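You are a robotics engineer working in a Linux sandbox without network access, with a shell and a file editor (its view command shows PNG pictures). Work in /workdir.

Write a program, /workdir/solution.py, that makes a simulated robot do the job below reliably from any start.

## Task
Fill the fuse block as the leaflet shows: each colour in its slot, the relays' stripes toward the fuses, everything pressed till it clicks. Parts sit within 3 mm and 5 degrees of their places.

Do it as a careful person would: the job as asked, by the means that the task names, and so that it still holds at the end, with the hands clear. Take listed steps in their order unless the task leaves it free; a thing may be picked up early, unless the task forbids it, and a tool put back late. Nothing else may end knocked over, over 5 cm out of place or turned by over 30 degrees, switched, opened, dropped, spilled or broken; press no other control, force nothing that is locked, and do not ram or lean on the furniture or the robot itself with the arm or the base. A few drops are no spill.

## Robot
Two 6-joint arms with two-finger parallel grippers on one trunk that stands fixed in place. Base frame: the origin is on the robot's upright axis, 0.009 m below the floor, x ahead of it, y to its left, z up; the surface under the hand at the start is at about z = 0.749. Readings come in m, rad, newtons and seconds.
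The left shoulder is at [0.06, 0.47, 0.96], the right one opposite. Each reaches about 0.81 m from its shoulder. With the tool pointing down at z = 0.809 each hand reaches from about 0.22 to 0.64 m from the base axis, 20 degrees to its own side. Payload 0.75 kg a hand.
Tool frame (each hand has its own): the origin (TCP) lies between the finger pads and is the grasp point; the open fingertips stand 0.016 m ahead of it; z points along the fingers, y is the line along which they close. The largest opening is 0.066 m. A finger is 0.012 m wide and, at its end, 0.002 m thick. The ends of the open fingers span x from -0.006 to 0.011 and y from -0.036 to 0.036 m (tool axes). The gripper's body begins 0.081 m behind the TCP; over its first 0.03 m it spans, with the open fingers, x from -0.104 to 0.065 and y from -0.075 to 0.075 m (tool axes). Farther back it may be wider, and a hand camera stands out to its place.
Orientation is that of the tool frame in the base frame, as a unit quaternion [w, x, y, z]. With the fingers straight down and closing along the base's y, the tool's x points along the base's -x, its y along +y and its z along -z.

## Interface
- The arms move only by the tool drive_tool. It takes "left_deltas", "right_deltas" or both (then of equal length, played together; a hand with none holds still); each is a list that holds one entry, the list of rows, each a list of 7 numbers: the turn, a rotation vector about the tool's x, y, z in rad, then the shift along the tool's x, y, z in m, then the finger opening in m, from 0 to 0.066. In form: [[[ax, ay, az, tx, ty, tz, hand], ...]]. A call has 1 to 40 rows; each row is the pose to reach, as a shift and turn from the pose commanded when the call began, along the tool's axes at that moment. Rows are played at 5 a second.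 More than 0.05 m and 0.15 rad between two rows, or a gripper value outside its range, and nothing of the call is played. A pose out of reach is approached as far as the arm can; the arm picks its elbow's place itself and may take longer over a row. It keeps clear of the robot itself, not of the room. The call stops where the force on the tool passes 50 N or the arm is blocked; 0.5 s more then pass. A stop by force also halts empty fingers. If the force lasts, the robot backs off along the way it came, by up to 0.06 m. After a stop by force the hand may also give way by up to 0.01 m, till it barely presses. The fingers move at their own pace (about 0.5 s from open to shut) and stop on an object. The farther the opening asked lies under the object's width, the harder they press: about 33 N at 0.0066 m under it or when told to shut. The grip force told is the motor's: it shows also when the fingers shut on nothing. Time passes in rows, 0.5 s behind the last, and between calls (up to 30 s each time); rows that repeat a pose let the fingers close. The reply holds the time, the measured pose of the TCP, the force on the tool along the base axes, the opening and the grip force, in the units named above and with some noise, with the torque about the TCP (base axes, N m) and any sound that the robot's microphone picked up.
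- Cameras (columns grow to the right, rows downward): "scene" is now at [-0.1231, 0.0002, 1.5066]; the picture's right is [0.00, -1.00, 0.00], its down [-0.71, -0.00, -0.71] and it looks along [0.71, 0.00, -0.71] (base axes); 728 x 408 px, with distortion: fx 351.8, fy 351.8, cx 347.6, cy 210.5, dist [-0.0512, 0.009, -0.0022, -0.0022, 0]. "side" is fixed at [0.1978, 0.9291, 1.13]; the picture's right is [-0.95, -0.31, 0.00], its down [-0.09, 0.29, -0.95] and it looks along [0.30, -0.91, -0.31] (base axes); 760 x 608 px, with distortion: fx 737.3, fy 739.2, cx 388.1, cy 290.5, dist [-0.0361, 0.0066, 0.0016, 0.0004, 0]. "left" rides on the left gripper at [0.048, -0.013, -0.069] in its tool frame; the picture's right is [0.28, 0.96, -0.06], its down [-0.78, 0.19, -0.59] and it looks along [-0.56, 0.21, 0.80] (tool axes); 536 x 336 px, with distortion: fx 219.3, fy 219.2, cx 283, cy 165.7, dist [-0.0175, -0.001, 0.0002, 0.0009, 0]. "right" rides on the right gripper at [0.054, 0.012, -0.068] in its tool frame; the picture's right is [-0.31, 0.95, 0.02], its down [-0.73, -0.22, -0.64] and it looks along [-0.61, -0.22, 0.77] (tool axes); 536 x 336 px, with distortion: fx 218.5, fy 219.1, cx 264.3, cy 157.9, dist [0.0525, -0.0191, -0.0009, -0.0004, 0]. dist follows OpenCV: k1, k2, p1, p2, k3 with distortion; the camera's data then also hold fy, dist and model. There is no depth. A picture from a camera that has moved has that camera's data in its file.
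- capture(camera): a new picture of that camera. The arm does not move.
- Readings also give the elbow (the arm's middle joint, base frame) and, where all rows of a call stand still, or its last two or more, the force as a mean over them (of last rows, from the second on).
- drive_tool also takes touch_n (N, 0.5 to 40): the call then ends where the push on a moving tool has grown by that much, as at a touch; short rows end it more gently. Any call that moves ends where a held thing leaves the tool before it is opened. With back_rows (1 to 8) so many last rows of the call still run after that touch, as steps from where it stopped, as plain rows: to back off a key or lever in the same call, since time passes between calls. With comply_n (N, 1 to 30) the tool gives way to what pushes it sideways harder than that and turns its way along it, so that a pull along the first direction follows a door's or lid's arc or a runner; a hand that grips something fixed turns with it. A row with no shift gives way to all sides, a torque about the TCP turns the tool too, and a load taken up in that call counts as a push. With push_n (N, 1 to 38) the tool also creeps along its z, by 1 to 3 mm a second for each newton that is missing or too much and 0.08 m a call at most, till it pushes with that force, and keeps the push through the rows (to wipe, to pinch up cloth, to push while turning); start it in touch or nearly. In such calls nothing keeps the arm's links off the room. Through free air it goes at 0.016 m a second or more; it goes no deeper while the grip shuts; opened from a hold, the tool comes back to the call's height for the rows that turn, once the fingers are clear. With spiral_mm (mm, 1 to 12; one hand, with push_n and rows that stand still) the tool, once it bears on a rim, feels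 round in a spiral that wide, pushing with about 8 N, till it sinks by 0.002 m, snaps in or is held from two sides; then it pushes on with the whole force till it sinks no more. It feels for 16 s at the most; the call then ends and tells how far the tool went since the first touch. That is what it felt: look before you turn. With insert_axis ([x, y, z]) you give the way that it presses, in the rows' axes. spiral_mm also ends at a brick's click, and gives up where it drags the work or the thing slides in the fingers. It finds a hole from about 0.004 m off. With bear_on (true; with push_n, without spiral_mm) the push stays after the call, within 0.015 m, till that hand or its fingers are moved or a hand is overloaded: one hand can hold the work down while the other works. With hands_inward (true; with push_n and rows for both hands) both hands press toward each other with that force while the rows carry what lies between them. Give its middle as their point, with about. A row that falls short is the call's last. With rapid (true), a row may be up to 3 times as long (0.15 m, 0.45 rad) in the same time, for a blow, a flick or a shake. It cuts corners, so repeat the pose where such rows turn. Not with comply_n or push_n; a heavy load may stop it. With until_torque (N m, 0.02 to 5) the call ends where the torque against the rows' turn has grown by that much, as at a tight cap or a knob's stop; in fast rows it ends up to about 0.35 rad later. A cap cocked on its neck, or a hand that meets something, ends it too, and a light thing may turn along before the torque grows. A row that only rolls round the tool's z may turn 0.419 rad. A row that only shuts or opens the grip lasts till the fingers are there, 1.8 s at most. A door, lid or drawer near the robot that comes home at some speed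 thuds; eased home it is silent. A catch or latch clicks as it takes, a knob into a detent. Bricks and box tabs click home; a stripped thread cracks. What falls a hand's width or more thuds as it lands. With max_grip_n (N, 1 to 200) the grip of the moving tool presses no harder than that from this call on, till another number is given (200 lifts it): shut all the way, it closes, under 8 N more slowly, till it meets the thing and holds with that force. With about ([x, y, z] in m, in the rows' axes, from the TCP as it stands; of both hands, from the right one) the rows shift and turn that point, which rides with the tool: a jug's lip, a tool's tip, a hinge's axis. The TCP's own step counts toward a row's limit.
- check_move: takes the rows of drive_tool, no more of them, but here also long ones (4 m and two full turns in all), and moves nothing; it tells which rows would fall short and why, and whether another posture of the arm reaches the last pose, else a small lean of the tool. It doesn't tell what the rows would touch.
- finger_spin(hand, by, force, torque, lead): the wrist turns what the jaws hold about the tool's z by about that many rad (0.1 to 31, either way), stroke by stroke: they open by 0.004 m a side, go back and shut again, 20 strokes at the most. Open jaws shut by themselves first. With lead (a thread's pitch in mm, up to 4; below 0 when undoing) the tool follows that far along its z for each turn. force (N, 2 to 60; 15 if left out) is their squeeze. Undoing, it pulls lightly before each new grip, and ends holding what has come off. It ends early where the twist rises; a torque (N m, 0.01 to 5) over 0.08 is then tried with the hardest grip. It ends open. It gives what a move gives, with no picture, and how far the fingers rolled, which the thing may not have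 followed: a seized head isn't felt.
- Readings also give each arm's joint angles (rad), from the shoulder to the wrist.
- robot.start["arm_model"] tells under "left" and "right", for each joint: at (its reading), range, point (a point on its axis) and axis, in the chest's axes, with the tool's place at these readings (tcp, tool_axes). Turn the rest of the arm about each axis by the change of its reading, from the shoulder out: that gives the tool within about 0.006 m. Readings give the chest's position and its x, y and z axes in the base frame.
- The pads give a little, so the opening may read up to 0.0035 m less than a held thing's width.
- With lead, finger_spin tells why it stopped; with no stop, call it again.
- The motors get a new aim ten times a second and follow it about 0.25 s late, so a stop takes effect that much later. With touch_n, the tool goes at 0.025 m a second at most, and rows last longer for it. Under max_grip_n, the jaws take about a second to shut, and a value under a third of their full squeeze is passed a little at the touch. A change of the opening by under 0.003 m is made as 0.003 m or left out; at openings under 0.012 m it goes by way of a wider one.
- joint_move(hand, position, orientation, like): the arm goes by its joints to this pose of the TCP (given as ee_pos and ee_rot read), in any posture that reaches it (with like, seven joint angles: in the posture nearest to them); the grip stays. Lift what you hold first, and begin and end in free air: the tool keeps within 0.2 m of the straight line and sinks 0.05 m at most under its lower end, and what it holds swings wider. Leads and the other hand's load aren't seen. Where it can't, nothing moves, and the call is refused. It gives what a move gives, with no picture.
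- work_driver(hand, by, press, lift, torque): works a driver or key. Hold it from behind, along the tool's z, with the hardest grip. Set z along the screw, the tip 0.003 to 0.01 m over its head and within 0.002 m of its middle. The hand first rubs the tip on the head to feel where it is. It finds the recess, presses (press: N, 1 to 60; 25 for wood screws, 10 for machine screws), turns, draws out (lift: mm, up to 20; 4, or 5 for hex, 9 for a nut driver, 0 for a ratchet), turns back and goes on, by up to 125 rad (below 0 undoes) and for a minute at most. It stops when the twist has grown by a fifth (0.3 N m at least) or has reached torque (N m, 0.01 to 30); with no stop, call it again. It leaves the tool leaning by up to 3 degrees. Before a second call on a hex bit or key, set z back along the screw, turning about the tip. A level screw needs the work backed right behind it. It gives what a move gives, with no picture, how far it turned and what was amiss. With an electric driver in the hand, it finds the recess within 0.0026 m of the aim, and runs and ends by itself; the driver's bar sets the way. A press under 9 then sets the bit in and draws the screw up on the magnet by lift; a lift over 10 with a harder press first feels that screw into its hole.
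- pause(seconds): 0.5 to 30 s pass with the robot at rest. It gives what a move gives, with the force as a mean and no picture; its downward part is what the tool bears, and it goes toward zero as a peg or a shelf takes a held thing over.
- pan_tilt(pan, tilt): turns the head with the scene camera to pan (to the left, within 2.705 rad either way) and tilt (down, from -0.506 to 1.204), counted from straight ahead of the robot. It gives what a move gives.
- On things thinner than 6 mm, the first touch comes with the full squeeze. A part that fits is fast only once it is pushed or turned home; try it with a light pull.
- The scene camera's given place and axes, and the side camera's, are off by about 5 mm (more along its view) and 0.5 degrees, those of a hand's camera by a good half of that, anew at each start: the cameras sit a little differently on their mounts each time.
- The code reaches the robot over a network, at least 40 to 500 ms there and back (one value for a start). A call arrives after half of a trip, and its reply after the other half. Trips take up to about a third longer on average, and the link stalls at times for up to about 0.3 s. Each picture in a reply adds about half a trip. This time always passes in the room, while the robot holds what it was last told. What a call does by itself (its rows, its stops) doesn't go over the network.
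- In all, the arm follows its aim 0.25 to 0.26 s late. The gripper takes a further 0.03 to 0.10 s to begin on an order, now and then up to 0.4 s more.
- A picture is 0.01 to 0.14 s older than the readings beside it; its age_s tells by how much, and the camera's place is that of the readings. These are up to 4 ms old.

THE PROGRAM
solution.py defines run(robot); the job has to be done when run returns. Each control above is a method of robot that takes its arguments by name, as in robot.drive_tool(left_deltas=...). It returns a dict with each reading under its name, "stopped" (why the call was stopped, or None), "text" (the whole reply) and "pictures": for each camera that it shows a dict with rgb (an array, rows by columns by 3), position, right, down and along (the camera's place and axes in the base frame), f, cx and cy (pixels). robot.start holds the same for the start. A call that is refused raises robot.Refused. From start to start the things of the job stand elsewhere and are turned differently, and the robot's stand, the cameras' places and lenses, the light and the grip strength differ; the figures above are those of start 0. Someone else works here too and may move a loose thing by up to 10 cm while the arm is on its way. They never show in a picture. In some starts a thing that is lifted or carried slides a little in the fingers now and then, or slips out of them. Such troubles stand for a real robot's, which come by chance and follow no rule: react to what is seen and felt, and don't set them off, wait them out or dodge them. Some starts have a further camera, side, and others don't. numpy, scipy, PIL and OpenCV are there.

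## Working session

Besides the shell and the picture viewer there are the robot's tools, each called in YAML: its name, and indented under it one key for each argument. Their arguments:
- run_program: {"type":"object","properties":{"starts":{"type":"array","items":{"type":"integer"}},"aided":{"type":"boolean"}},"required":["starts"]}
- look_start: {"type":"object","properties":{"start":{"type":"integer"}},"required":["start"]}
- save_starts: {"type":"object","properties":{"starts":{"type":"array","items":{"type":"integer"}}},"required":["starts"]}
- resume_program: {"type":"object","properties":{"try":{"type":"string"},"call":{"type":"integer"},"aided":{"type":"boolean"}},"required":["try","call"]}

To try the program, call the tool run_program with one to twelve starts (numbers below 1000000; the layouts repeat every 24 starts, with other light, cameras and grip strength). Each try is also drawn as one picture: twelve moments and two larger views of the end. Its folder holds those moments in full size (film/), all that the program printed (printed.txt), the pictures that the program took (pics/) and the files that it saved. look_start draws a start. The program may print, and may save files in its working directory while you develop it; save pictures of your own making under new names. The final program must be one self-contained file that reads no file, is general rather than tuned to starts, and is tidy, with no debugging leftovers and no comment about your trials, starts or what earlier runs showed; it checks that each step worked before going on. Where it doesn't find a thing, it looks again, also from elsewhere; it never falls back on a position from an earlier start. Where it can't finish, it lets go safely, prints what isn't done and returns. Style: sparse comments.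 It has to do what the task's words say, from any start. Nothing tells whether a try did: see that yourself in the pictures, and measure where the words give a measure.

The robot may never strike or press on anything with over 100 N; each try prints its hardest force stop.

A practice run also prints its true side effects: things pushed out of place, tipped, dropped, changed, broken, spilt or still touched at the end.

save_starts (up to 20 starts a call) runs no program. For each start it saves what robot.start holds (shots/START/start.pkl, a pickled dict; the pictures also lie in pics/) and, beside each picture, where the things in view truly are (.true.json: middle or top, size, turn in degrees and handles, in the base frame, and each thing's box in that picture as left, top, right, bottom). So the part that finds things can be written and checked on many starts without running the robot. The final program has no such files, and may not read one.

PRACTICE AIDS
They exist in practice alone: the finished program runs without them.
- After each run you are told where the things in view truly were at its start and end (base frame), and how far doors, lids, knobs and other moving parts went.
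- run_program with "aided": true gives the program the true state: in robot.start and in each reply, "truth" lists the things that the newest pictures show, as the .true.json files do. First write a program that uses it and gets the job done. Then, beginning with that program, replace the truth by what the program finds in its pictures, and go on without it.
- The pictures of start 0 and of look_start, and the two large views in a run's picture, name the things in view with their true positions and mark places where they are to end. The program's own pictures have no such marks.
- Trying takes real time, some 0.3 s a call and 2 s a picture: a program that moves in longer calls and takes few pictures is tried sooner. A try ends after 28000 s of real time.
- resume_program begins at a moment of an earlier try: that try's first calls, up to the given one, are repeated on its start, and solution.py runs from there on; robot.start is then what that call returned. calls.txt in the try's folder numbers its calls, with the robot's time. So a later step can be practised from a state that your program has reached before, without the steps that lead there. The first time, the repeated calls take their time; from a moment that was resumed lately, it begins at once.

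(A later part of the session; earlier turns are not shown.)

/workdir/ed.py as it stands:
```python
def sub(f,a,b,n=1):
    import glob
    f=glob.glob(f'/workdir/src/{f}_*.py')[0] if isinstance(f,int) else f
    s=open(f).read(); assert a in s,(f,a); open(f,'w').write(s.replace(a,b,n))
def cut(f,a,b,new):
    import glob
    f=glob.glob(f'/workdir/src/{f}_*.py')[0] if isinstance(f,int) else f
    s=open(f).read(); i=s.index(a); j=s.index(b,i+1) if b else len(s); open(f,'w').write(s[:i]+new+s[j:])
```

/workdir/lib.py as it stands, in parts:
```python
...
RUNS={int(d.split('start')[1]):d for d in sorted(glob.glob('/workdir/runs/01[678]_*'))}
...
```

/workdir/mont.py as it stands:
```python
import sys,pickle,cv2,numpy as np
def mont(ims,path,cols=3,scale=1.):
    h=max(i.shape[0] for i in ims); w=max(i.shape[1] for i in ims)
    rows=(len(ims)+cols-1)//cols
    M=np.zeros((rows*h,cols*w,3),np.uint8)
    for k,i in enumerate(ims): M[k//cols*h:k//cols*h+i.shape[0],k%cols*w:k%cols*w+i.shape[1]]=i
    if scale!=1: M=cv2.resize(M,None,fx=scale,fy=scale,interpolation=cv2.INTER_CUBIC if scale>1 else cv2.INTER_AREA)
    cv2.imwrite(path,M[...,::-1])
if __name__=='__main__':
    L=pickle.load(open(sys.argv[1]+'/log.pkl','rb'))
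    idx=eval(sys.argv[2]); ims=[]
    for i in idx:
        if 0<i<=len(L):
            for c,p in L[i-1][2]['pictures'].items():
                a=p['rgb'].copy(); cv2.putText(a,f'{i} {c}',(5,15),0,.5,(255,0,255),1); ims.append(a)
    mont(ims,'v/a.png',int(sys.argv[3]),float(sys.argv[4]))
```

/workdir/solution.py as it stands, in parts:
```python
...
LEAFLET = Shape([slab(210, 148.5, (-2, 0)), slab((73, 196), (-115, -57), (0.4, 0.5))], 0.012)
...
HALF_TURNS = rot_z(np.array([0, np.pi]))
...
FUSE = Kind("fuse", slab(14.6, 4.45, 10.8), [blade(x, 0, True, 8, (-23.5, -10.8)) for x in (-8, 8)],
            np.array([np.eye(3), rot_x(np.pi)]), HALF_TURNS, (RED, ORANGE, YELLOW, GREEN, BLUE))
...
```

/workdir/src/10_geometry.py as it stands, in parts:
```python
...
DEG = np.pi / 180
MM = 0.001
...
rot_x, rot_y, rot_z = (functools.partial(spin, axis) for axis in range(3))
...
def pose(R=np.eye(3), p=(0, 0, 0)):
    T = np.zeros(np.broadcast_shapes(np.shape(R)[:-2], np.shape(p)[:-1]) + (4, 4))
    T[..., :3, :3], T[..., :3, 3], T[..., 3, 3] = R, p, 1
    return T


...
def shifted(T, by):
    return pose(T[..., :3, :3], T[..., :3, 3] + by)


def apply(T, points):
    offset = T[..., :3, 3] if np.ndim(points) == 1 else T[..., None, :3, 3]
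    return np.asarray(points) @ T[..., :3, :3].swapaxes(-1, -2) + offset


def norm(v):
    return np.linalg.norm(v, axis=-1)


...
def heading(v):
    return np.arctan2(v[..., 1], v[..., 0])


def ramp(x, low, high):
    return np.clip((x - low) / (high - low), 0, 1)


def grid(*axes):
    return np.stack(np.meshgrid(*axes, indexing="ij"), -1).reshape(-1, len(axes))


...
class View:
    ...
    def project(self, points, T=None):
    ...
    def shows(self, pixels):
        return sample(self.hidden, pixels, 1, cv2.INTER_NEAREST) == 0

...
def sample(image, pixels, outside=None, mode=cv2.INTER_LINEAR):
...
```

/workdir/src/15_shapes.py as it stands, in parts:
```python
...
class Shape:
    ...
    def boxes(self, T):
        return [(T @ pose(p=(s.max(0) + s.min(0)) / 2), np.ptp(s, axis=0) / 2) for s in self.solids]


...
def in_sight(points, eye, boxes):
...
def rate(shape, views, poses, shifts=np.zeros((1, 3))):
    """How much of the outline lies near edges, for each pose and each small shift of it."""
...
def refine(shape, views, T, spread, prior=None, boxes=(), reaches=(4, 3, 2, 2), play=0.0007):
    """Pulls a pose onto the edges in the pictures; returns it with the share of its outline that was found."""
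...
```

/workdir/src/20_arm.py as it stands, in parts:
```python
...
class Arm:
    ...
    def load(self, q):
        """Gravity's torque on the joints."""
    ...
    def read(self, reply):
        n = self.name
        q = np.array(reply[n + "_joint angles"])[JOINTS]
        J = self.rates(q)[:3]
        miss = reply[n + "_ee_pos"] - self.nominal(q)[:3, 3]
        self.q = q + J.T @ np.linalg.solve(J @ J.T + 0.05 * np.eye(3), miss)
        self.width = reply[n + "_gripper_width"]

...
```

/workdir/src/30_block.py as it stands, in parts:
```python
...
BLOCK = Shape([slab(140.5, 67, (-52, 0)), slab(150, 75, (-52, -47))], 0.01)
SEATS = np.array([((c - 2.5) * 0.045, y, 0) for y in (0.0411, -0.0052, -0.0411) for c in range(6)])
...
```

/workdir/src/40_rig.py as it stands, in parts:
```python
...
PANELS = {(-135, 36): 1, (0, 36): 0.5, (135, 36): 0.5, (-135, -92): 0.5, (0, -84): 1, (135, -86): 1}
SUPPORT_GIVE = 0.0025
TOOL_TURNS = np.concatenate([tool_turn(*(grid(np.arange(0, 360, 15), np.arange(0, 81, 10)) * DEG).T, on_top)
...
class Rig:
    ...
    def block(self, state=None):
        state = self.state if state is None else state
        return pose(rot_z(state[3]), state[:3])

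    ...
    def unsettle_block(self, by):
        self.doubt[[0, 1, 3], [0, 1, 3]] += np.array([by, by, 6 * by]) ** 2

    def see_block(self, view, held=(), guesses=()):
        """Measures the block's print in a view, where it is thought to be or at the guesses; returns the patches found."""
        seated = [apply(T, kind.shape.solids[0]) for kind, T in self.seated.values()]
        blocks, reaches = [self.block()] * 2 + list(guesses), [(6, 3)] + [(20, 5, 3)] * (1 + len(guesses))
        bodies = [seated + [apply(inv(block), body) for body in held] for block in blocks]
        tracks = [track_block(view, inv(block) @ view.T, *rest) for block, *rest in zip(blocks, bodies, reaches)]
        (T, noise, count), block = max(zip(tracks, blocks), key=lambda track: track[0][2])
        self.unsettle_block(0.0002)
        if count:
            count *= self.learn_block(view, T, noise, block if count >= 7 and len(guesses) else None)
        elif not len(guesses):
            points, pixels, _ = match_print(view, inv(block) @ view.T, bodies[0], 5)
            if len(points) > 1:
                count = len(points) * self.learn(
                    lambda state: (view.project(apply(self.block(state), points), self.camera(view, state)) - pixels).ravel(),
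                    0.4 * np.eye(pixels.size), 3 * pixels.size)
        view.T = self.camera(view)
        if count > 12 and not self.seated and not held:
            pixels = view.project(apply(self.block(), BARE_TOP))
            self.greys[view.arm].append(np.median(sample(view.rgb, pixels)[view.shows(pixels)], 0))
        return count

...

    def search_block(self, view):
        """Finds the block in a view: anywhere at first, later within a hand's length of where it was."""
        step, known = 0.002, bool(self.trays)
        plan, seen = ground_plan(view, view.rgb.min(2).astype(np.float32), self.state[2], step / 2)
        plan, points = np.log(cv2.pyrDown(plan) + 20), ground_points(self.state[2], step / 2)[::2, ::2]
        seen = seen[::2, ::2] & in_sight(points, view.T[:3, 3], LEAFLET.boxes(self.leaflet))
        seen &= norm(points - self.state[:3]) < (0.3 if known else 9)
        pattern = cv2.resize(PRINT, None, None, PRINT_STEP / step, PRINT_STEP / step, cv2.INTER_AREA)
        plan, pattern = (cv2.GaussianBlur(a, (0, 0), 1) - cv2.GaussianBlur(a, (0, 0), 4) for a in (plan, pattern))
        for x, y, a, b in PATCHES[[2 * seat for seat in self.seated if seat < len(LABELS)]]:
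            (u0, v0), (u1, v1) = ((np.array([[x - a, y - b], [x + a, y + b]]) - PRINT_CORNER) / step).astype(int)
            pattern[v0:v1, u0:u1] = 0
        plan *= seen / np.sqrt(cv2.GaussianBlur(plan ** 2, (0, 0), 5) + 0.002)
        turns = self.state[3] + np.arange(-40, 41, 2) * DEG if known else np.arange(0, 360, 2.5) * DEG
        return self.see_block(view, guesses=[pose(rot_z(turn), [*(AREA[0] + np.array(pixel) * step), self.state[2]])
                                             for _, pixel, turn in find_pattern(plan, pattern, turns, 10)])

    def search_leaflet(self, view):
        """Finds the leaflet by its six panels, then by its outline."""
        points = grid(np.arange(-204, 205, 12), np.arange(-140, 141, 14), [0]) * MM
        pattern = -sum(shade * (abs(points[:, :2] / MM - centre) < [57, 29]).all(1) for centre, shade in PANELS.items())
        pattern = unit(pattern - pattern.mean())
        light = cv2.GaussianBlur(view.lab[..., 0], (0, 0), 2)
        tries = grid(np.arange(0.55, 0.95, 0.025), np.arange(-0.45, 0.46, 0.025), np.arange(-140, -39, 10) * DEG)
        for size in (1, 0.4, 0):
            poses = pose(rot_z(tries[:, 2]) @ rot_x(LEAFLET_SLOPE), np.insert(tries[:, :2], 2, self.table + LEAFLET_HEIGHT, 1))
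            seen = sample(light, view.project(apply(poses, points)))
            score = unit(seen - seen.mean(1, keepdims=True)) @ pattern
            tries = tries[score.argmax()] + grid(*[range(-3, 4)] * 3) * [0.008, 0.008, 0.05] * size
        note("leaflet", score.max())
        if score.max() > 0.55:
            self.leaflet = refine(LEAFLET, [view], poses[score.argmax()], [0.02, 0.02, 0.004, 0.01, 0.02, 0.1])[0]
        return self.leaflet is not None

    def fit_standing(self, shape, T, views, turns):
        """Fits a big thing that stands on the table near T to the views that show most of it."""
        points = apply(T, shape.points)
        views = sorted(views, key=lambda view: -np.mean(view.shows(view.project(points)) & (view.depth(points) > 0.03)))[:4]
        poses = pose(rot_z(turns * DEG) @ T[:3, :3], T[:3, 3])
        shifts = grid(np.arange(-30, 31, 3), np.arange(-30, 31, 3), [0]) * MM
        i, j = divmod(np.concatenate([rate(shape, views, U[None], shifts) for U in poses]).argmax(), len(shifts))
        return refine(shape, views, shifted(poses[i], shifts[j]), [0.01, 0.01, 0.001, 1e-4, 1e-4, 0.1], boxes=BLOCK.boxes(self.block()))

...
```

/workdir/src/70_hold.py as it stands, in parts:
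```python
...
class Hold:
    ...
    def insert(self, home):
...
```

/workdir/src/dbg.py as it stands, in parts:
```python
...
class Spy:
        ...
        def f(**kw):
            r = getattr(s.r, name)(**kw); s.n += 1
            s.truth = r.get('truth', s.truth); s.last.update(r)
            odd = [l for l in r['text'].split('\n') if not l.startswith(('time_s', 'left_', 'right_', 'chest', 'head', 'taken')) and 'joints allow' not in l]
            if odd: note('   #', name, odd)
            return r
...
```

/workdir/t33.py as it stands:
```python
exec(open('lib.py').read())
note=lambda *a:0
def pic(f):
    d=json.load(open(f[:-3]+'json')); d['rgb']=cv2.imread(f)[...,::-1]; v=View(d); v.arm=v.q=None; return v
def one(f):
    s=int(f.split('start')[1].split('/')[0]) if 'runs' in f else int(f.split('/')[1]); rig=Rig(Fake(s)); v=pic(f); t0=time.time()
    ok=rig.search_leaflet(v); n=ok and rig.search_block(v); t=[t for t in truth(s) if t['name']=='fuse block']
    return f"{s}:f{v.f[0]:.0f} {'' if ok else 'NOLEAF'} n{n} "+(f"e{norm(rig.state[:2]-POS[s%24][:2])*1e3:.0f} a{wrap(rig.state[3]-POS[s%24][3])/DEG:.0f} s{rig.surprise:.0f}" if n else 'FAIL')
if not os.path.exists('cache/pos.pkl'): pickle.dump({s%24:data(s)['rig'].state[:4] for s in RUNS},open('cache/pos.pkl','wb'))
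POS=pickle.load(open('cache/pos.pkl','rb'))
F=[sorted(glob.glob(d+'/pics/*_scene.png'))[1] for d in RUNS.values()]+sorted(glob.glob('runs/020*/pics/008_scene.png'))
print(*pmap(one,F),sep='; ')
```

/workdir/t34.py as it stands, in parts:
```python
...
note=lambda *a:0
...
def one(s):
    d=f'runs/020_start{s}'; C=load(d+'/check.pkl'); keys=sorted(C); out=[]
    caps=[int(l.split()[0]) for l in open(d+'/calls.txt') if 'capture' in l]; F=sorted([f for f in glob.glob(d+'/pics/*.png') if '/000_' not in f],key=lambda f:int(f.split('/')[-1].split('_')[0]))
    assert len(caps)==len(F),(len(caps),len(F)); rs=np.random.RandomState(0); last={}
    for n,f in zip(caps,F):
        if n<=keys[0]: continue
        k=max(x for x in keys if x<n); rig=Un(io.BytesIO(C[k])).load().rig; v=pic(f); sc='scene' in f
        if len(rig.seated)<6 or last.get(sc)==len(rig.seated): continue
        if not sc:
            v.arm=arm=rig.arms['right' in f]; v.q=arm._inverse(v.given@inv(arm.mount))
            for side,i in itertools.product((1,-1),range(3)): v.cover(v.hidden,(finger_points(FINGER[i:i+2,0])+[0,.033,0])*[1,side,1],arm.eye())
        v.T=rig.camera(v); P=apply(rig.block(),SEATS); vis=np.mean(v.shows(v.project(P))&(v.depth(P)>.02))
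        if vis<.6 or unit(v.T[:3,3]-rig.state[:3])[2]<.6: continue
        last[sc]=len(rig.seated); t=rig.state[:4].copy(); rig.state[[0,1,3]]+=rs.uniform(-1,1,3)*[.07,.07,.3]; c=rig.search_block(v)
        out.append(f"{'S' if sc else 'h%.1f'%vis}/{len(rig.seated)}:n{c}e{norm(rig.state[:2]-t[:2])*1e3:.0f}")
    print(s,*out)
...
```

View /workdir/v/a.png

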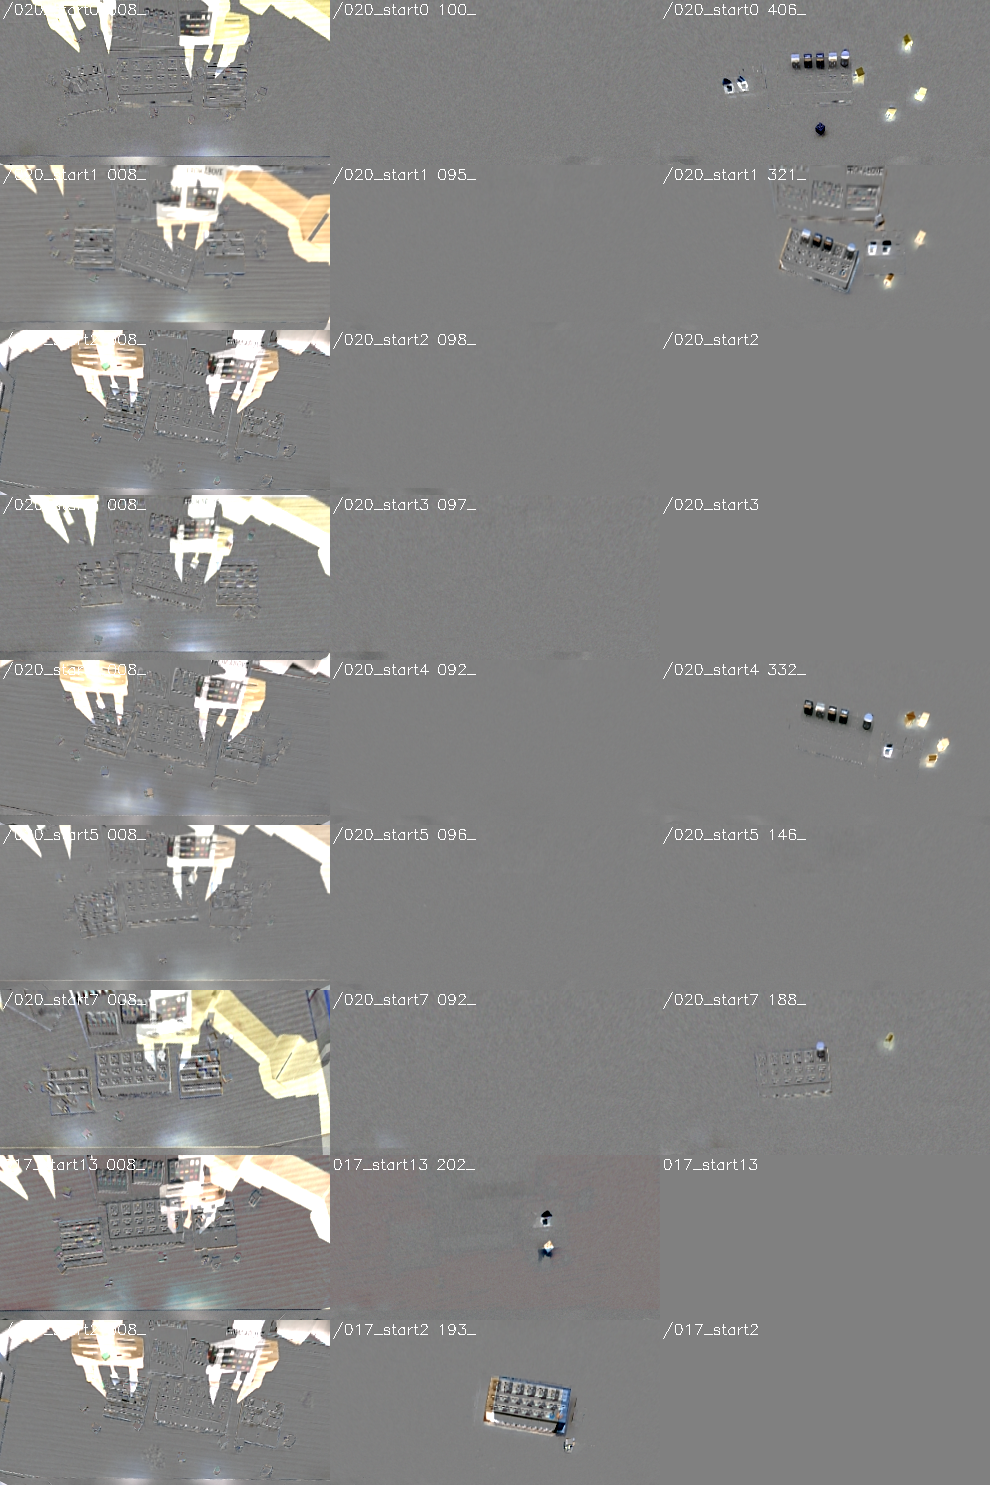

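```bash
cd /workdir && cp old/v21/{15_shapes,50_trays,58_leaflet}.py src/ && cat > e7.py <<'E'
from ed import *
cut(40,'    def search_block','    def search_leaflet','''    def search_block(self, view, centre, reach, turns):
        """Finds the block in an overview by its outline and its dull top; returns the share of the outline that shows."""
        tiles = grid(*[np.arange(-reach, reach + MM, 0.06)] * 2, turns)
        poses = pose(rot_z(tiles[:, 2]), np.insert(tiles[:, :2] + centre, 2, self.state[2], 1))
        shifts = grid(np.arange(-30, 30, 5), np.arange(-30, 30, 5), [0]) * MM
        scores = np.concatenate([rate(BLOCK, [view], chunk, shifts) for chunk in np.array_split(poses, len(poses) // 50)])
        fits = []
        for T in shifted(poses, shifts[scores.argmax(1)])[np.argsort(-scores.max(1))[:30]]:
            T, share = refine(BLOCK, [view], T, STANDING)
            _, a, b = sample(view.lab, view.project(apply(T, grid(range(-135, 136, 10), range(-60, 61, 10), [0]) * MM))).T
            free = in_sight(apply(T, SEATS) * 2 - view.T[:3, 3], view.T[:3, 3], LEAFLET.boxes(self.leaflet)).mean()
            fits.append((share * free * ramp(np.mean(np.hypot(a, b) < 12), -0.5, 1), T))
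        share, T = max(fits, key=lambda fit: fit[0])
        note("outline", np.round(sorted(f[0] for f in fits)[::-1][:8], 2))
        if share > 0.3:
            self.state[[0, 1, 3]] = *T[:2, 3], heading(T[:3, 0])
            self.unsettle_block(0.01)
        self.dbg = share, max([f[0] for f in fits if norm(f[1][:3, 3] - T[:3, 3]) > 0.02], default=0)
        return share > 0.3

''')
sub(40,'[0.01, 0.01, 0.001, 1e-4, 1e-4, 0.1]','STANDING')
sub(40,'SUPPORT_GIVE = 0.0025','SUPPORT_GIVE, STANDING = 0.0025, [0.01, 0.01, 0.001, 1e-4, 1e-4, 0.1]')
E
python3 e7.py
python3 - <<'E'
from ed import *
sub('t33.py','n=ok and rig.search_block(v);','n=ok and rig.search_block(v,(.5,0),.24,np.arange(0,180,3)*DEG) and rig.see_block(v,guesses=rig.block()@pose(HALF_TURNS));')
sub('t33.py','n{n} ','n{n} {np.round(rig.dbg,2)} ')
sub('t34.py','c=rig.search_block(v)','c=rig.search_block(v,rig.state[:2],.12,rig.state[3]+np.arange(-36,37,3)*DEG) and rig.see_block(v)')
sub('t34.py',':n{c}',':{np.round(rig.dbg,2)}n{c}')
sub('t34.py','if n<=keys[0]:','if n<=keys[0] or "scene" not in f:')
sub('t34.py','len(rig.seated)<6 or ','')
E
time python3 t33.py; python3 t34.py
```

```text
11:f374  n22 [0.67 0.45] e8 a0 s1; 5:f323  n20 [0.68 0.57] e4 a-0 s0; 0:f352  n26 [0.72 0.51] e5 a0 s1; 1:f284  n18 [0.6  0.44] e1 a-0 s1; 12:f348  n22 [0.78 0.59] e7 a0 s1; 13:f387  n28 [0.73 0.56] e57 a0 s2; 2:f293  n14 [0.69 0.56] e59 a-1 s3; 3:f311  n20 [0.7  0.36] e4 a-1 s2; 34:f319  n18 [0.56 0.43] e7 a-0 s4; 4:f309  n19 [0.81 0.52] e7 a-1 s2; 6:f286  n8 [0.79 0.6 ] e5 a179 s28; 7:f287  n17 [0.8 0.6] e15 a-0 s2; 8:f311  n17 [0.73 0.59] e2 a-0 s2; 9:f356  n22 [0.76 0.49] e9 a0 s1; 14:f265  n16 [0.66 0.57] e6 a1 s1; 15:f365  n23 [0.72 0.53] e7 a0 s0; 16:f308  n19 [0.69 0.44] e5 a0 s0; 17:f294  n17 [0.7  0.56] e9 a-0 s2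; 18:f337  n22 [0.71 0.39] e4 a-0 s0; 19:f371  n23 [0.58 0.47] e6 a-1 s2; 20:f341  n22 [0.81 0.59] e8 a0 s2; 21:f310  n22 [0.66 0.52] e5 a-0 s3; 22:f327  n19 [0.66 0.51] e7 a-0 s3; 23:f355  n20 [0.75 0.52] e8 a-0 s2; 0:f352  n22 [0.71 0.49] e6 a-0 s1; 1:f284  n14 [0.59 0.45] e41 a-0 s4; 2:f293  n8 [0.68 0.56] e30 a180 s2; 3:f311  n20 [0.7  0.44] e2 a-0 s2; 4:f309  n17 [0.8  0.52] e33 a-1 s3; 5:f323  n20 [0.68 0.57] e4 a-0 s0; 6:f286  n17 [0.72 0.55] e17 a0 s6; 7:f287  n17 [0.81 0.6 ] e13 a0 s1
1 S/4:[0.63 0.42]n13e1 S/11:[0.56 0.39]n6e0
2
0 S/5:[0.68 0.46]n12e1 S/13:[0.57 0.47]n4e0 S/16:[0.54 0.41]n0e2
4 S/5:[0.75 0.5 ]n13e0
5 S/0:[0.69 0.52]n20e0 S/4:[0.66 0.54]n14e0
real	1m34.440s
user	2m7.908s
sys	0m51.832s
```

```bash
cd /workdir && python3 - <<'E'
from ed import *
sub(40,'[(6, 3)] + [(20, 5, 3)] * (1 + len(guesses))','[(5, 3)] + [(20, 5, 3) if view.arm else (4, 3)] * (1 + len(guesses))')
E
time python3 t33.py; python3 t34.py
```

```text
11:f374  n22 [0.67 0.45] e8 a0 s1; 5:f323  n20 [0.68 0.57] e4 a-0 s0; 0:f352  n24 [0.72 0.51] e5 a-0 s1; 1:f284  n18 [0.6  0.44] e1 a-0 s2; 12:f348  n23 [0.78 0.59] e7 a0 s0; 13:f387  n28 [0.73 0.56] e58 a1 s2; 2:f293  n17 [0.69 0.56] e24 a-1 s2; 3:f311  n20 [0.7  0.36] e4 a-0 s2; 34:f319  n18 [0.56 0.43] e7 a-0 s4; 4:f309  n20 [0.81 0.52] e7 a-1 s2; 6:f286  n12 [0.79 0.6 ] e6 a0 s0; 7:f287  n17 [0.8 0.6] e14 a0 s1; 8:f311  n17 [0.73 0.59] e2 a-0 s2; 9:f356  n22 [0.76 0.49] e8 a0 s1; 14:f265  n15 [0.66 0.57] e4 a1 s1; 15:f365  n23 [0.72 0.53] e7 a0 s0; 16:f308  n19 [0.69 0.44] e5 a0 s1; 17:f294  n17 [0.7  0.56] e9 a-0 s2; 18:f337  n22 [0.71 0.39] e4 a-0 s0; 19:f371  n23 [0.58 0.47] e6 a-1 s2; 20:f341  n21 [0.81 0.59] e8 a0 s2; 21:f310  n22 [0.66 0.52] e4 a-0 s3; 22:f327  n20 [0.66 0.51] e7 a-0 s3; 23:f355  n21 [0.75 0.52] e7 a-0 s3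; 0:f352  n22 [0.71 0.49] e5 a-0 s1; 1:f284  n17 [0.59 0.45] e0 a0 s2; 2:f293  n17 [0.68 0.56] e24 a-1 s2; 3:f311  n20 [0.7  0.44] e2 a-0 s2; 4:f309  n19 [0.8  0.52] e7 a-1 s2; 5:f323  n20 [0.68 0.57] e4 a-0 s0; 6:f286  n17 [0.72 0.55] e15 a0 s5; 7:f287  n17 [0.81 0.6 ] e14 a-0 s1
1 S/4:[0.63 0.42]n13e1 S/11:[0.56 0.39]n6e0
2
0 S/5:[0.68 0.46]n12e1 S/13:[0.57 0.47]n4e0 S/16:[0.54 0.41]n0e2
4 S/5:[0.75 0.5 ]n13e0
5 S/0:[0.69 0.52]n20e0 S/4:[0.66 0.54]n14e0
real	1m41.898s
user	2m5.598s
sys	1m7.435s
```

```bash
cd /workdir && cat t12.py | head -30; python3 - <<'E'
exec(open('/workdir/lib.py').read())
for s in sorted(RUNS):
    P=sorted([p for p in load(f'cache/parts{s}.pkl') if p.kind is FUSE and p.worth>.6 and p.hue<90],key=lambda p:p.hue)
    print(s,*[f'{p.hue:.0f}'+('?' if p.vivid<.7 else '') for p in P])
E
```

```text
exec(open('lib.py').read())
A=[(s,P) for s in sorted(RUNS) for P in load(f'cache/close{s}.pkl')]; ims=[]
print(len(A))
for s,P in A:
    dt=abs(np.arccos(P.T[2,2])/DEG-P.t['tilt']); o=P.other.worth if P.other else 0
    if dt>6 or P.worth<.55 or o>P.worth-.05: print(s,P.kind.name,P.t['centre'],P.t['tilt'],round(dt),np.round([P.share,P.worth,P.fill,P.margin,o],2)); ims+=P.ims
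mont(ims,'v/a.png',12)
for s in sorted(RUNS):
    r=[]
    for s2,P in A:
        if s2==s and P.kind is FUSE:
            hh=P.hue
            if -60<hh<90: r.append((round(hh),'ROYGB'[P.colour]))
    print(s,*[f'{a}{b}' for a,b in sorted(r)],end=' | ')
0 9 9 31 37 52 54 55
1 -4 -4 24 32 54 55 56
2 1 2 35 35 52 54 55
3 4 6 32 35 54 55? 55
4 5 6 33 33 56 58 58
5 3 3 28 33 52? 53 54
6 1 3 25 26 51 55 55
7 4 5 31 34 53 55 56
8 -5 -5 24 29 47 54 54?
9 3 5 33 33 53 53 57
11 4 5 31 32 56 56 57
12 3 4 27 30 47 50 51
13 -3 -2 23 29 53 56 56
14 11 12 37 39 56 60 60
15 -4 0 28 32 49? 50 54
16 6 8 33 37 52 54? 55
17 11 12 38 38 54? 58 60
18 7 8 31 31 54 56 56
19 -1 5 28 43 48 58 59
20 4 4 32 34 55 56 57
21 2 3 26 30 53? 53 55
22 0 0 25 30 53 55 56
23 2 5 29 30 55 58 61
34 5 8 30 32 56 57 57
```

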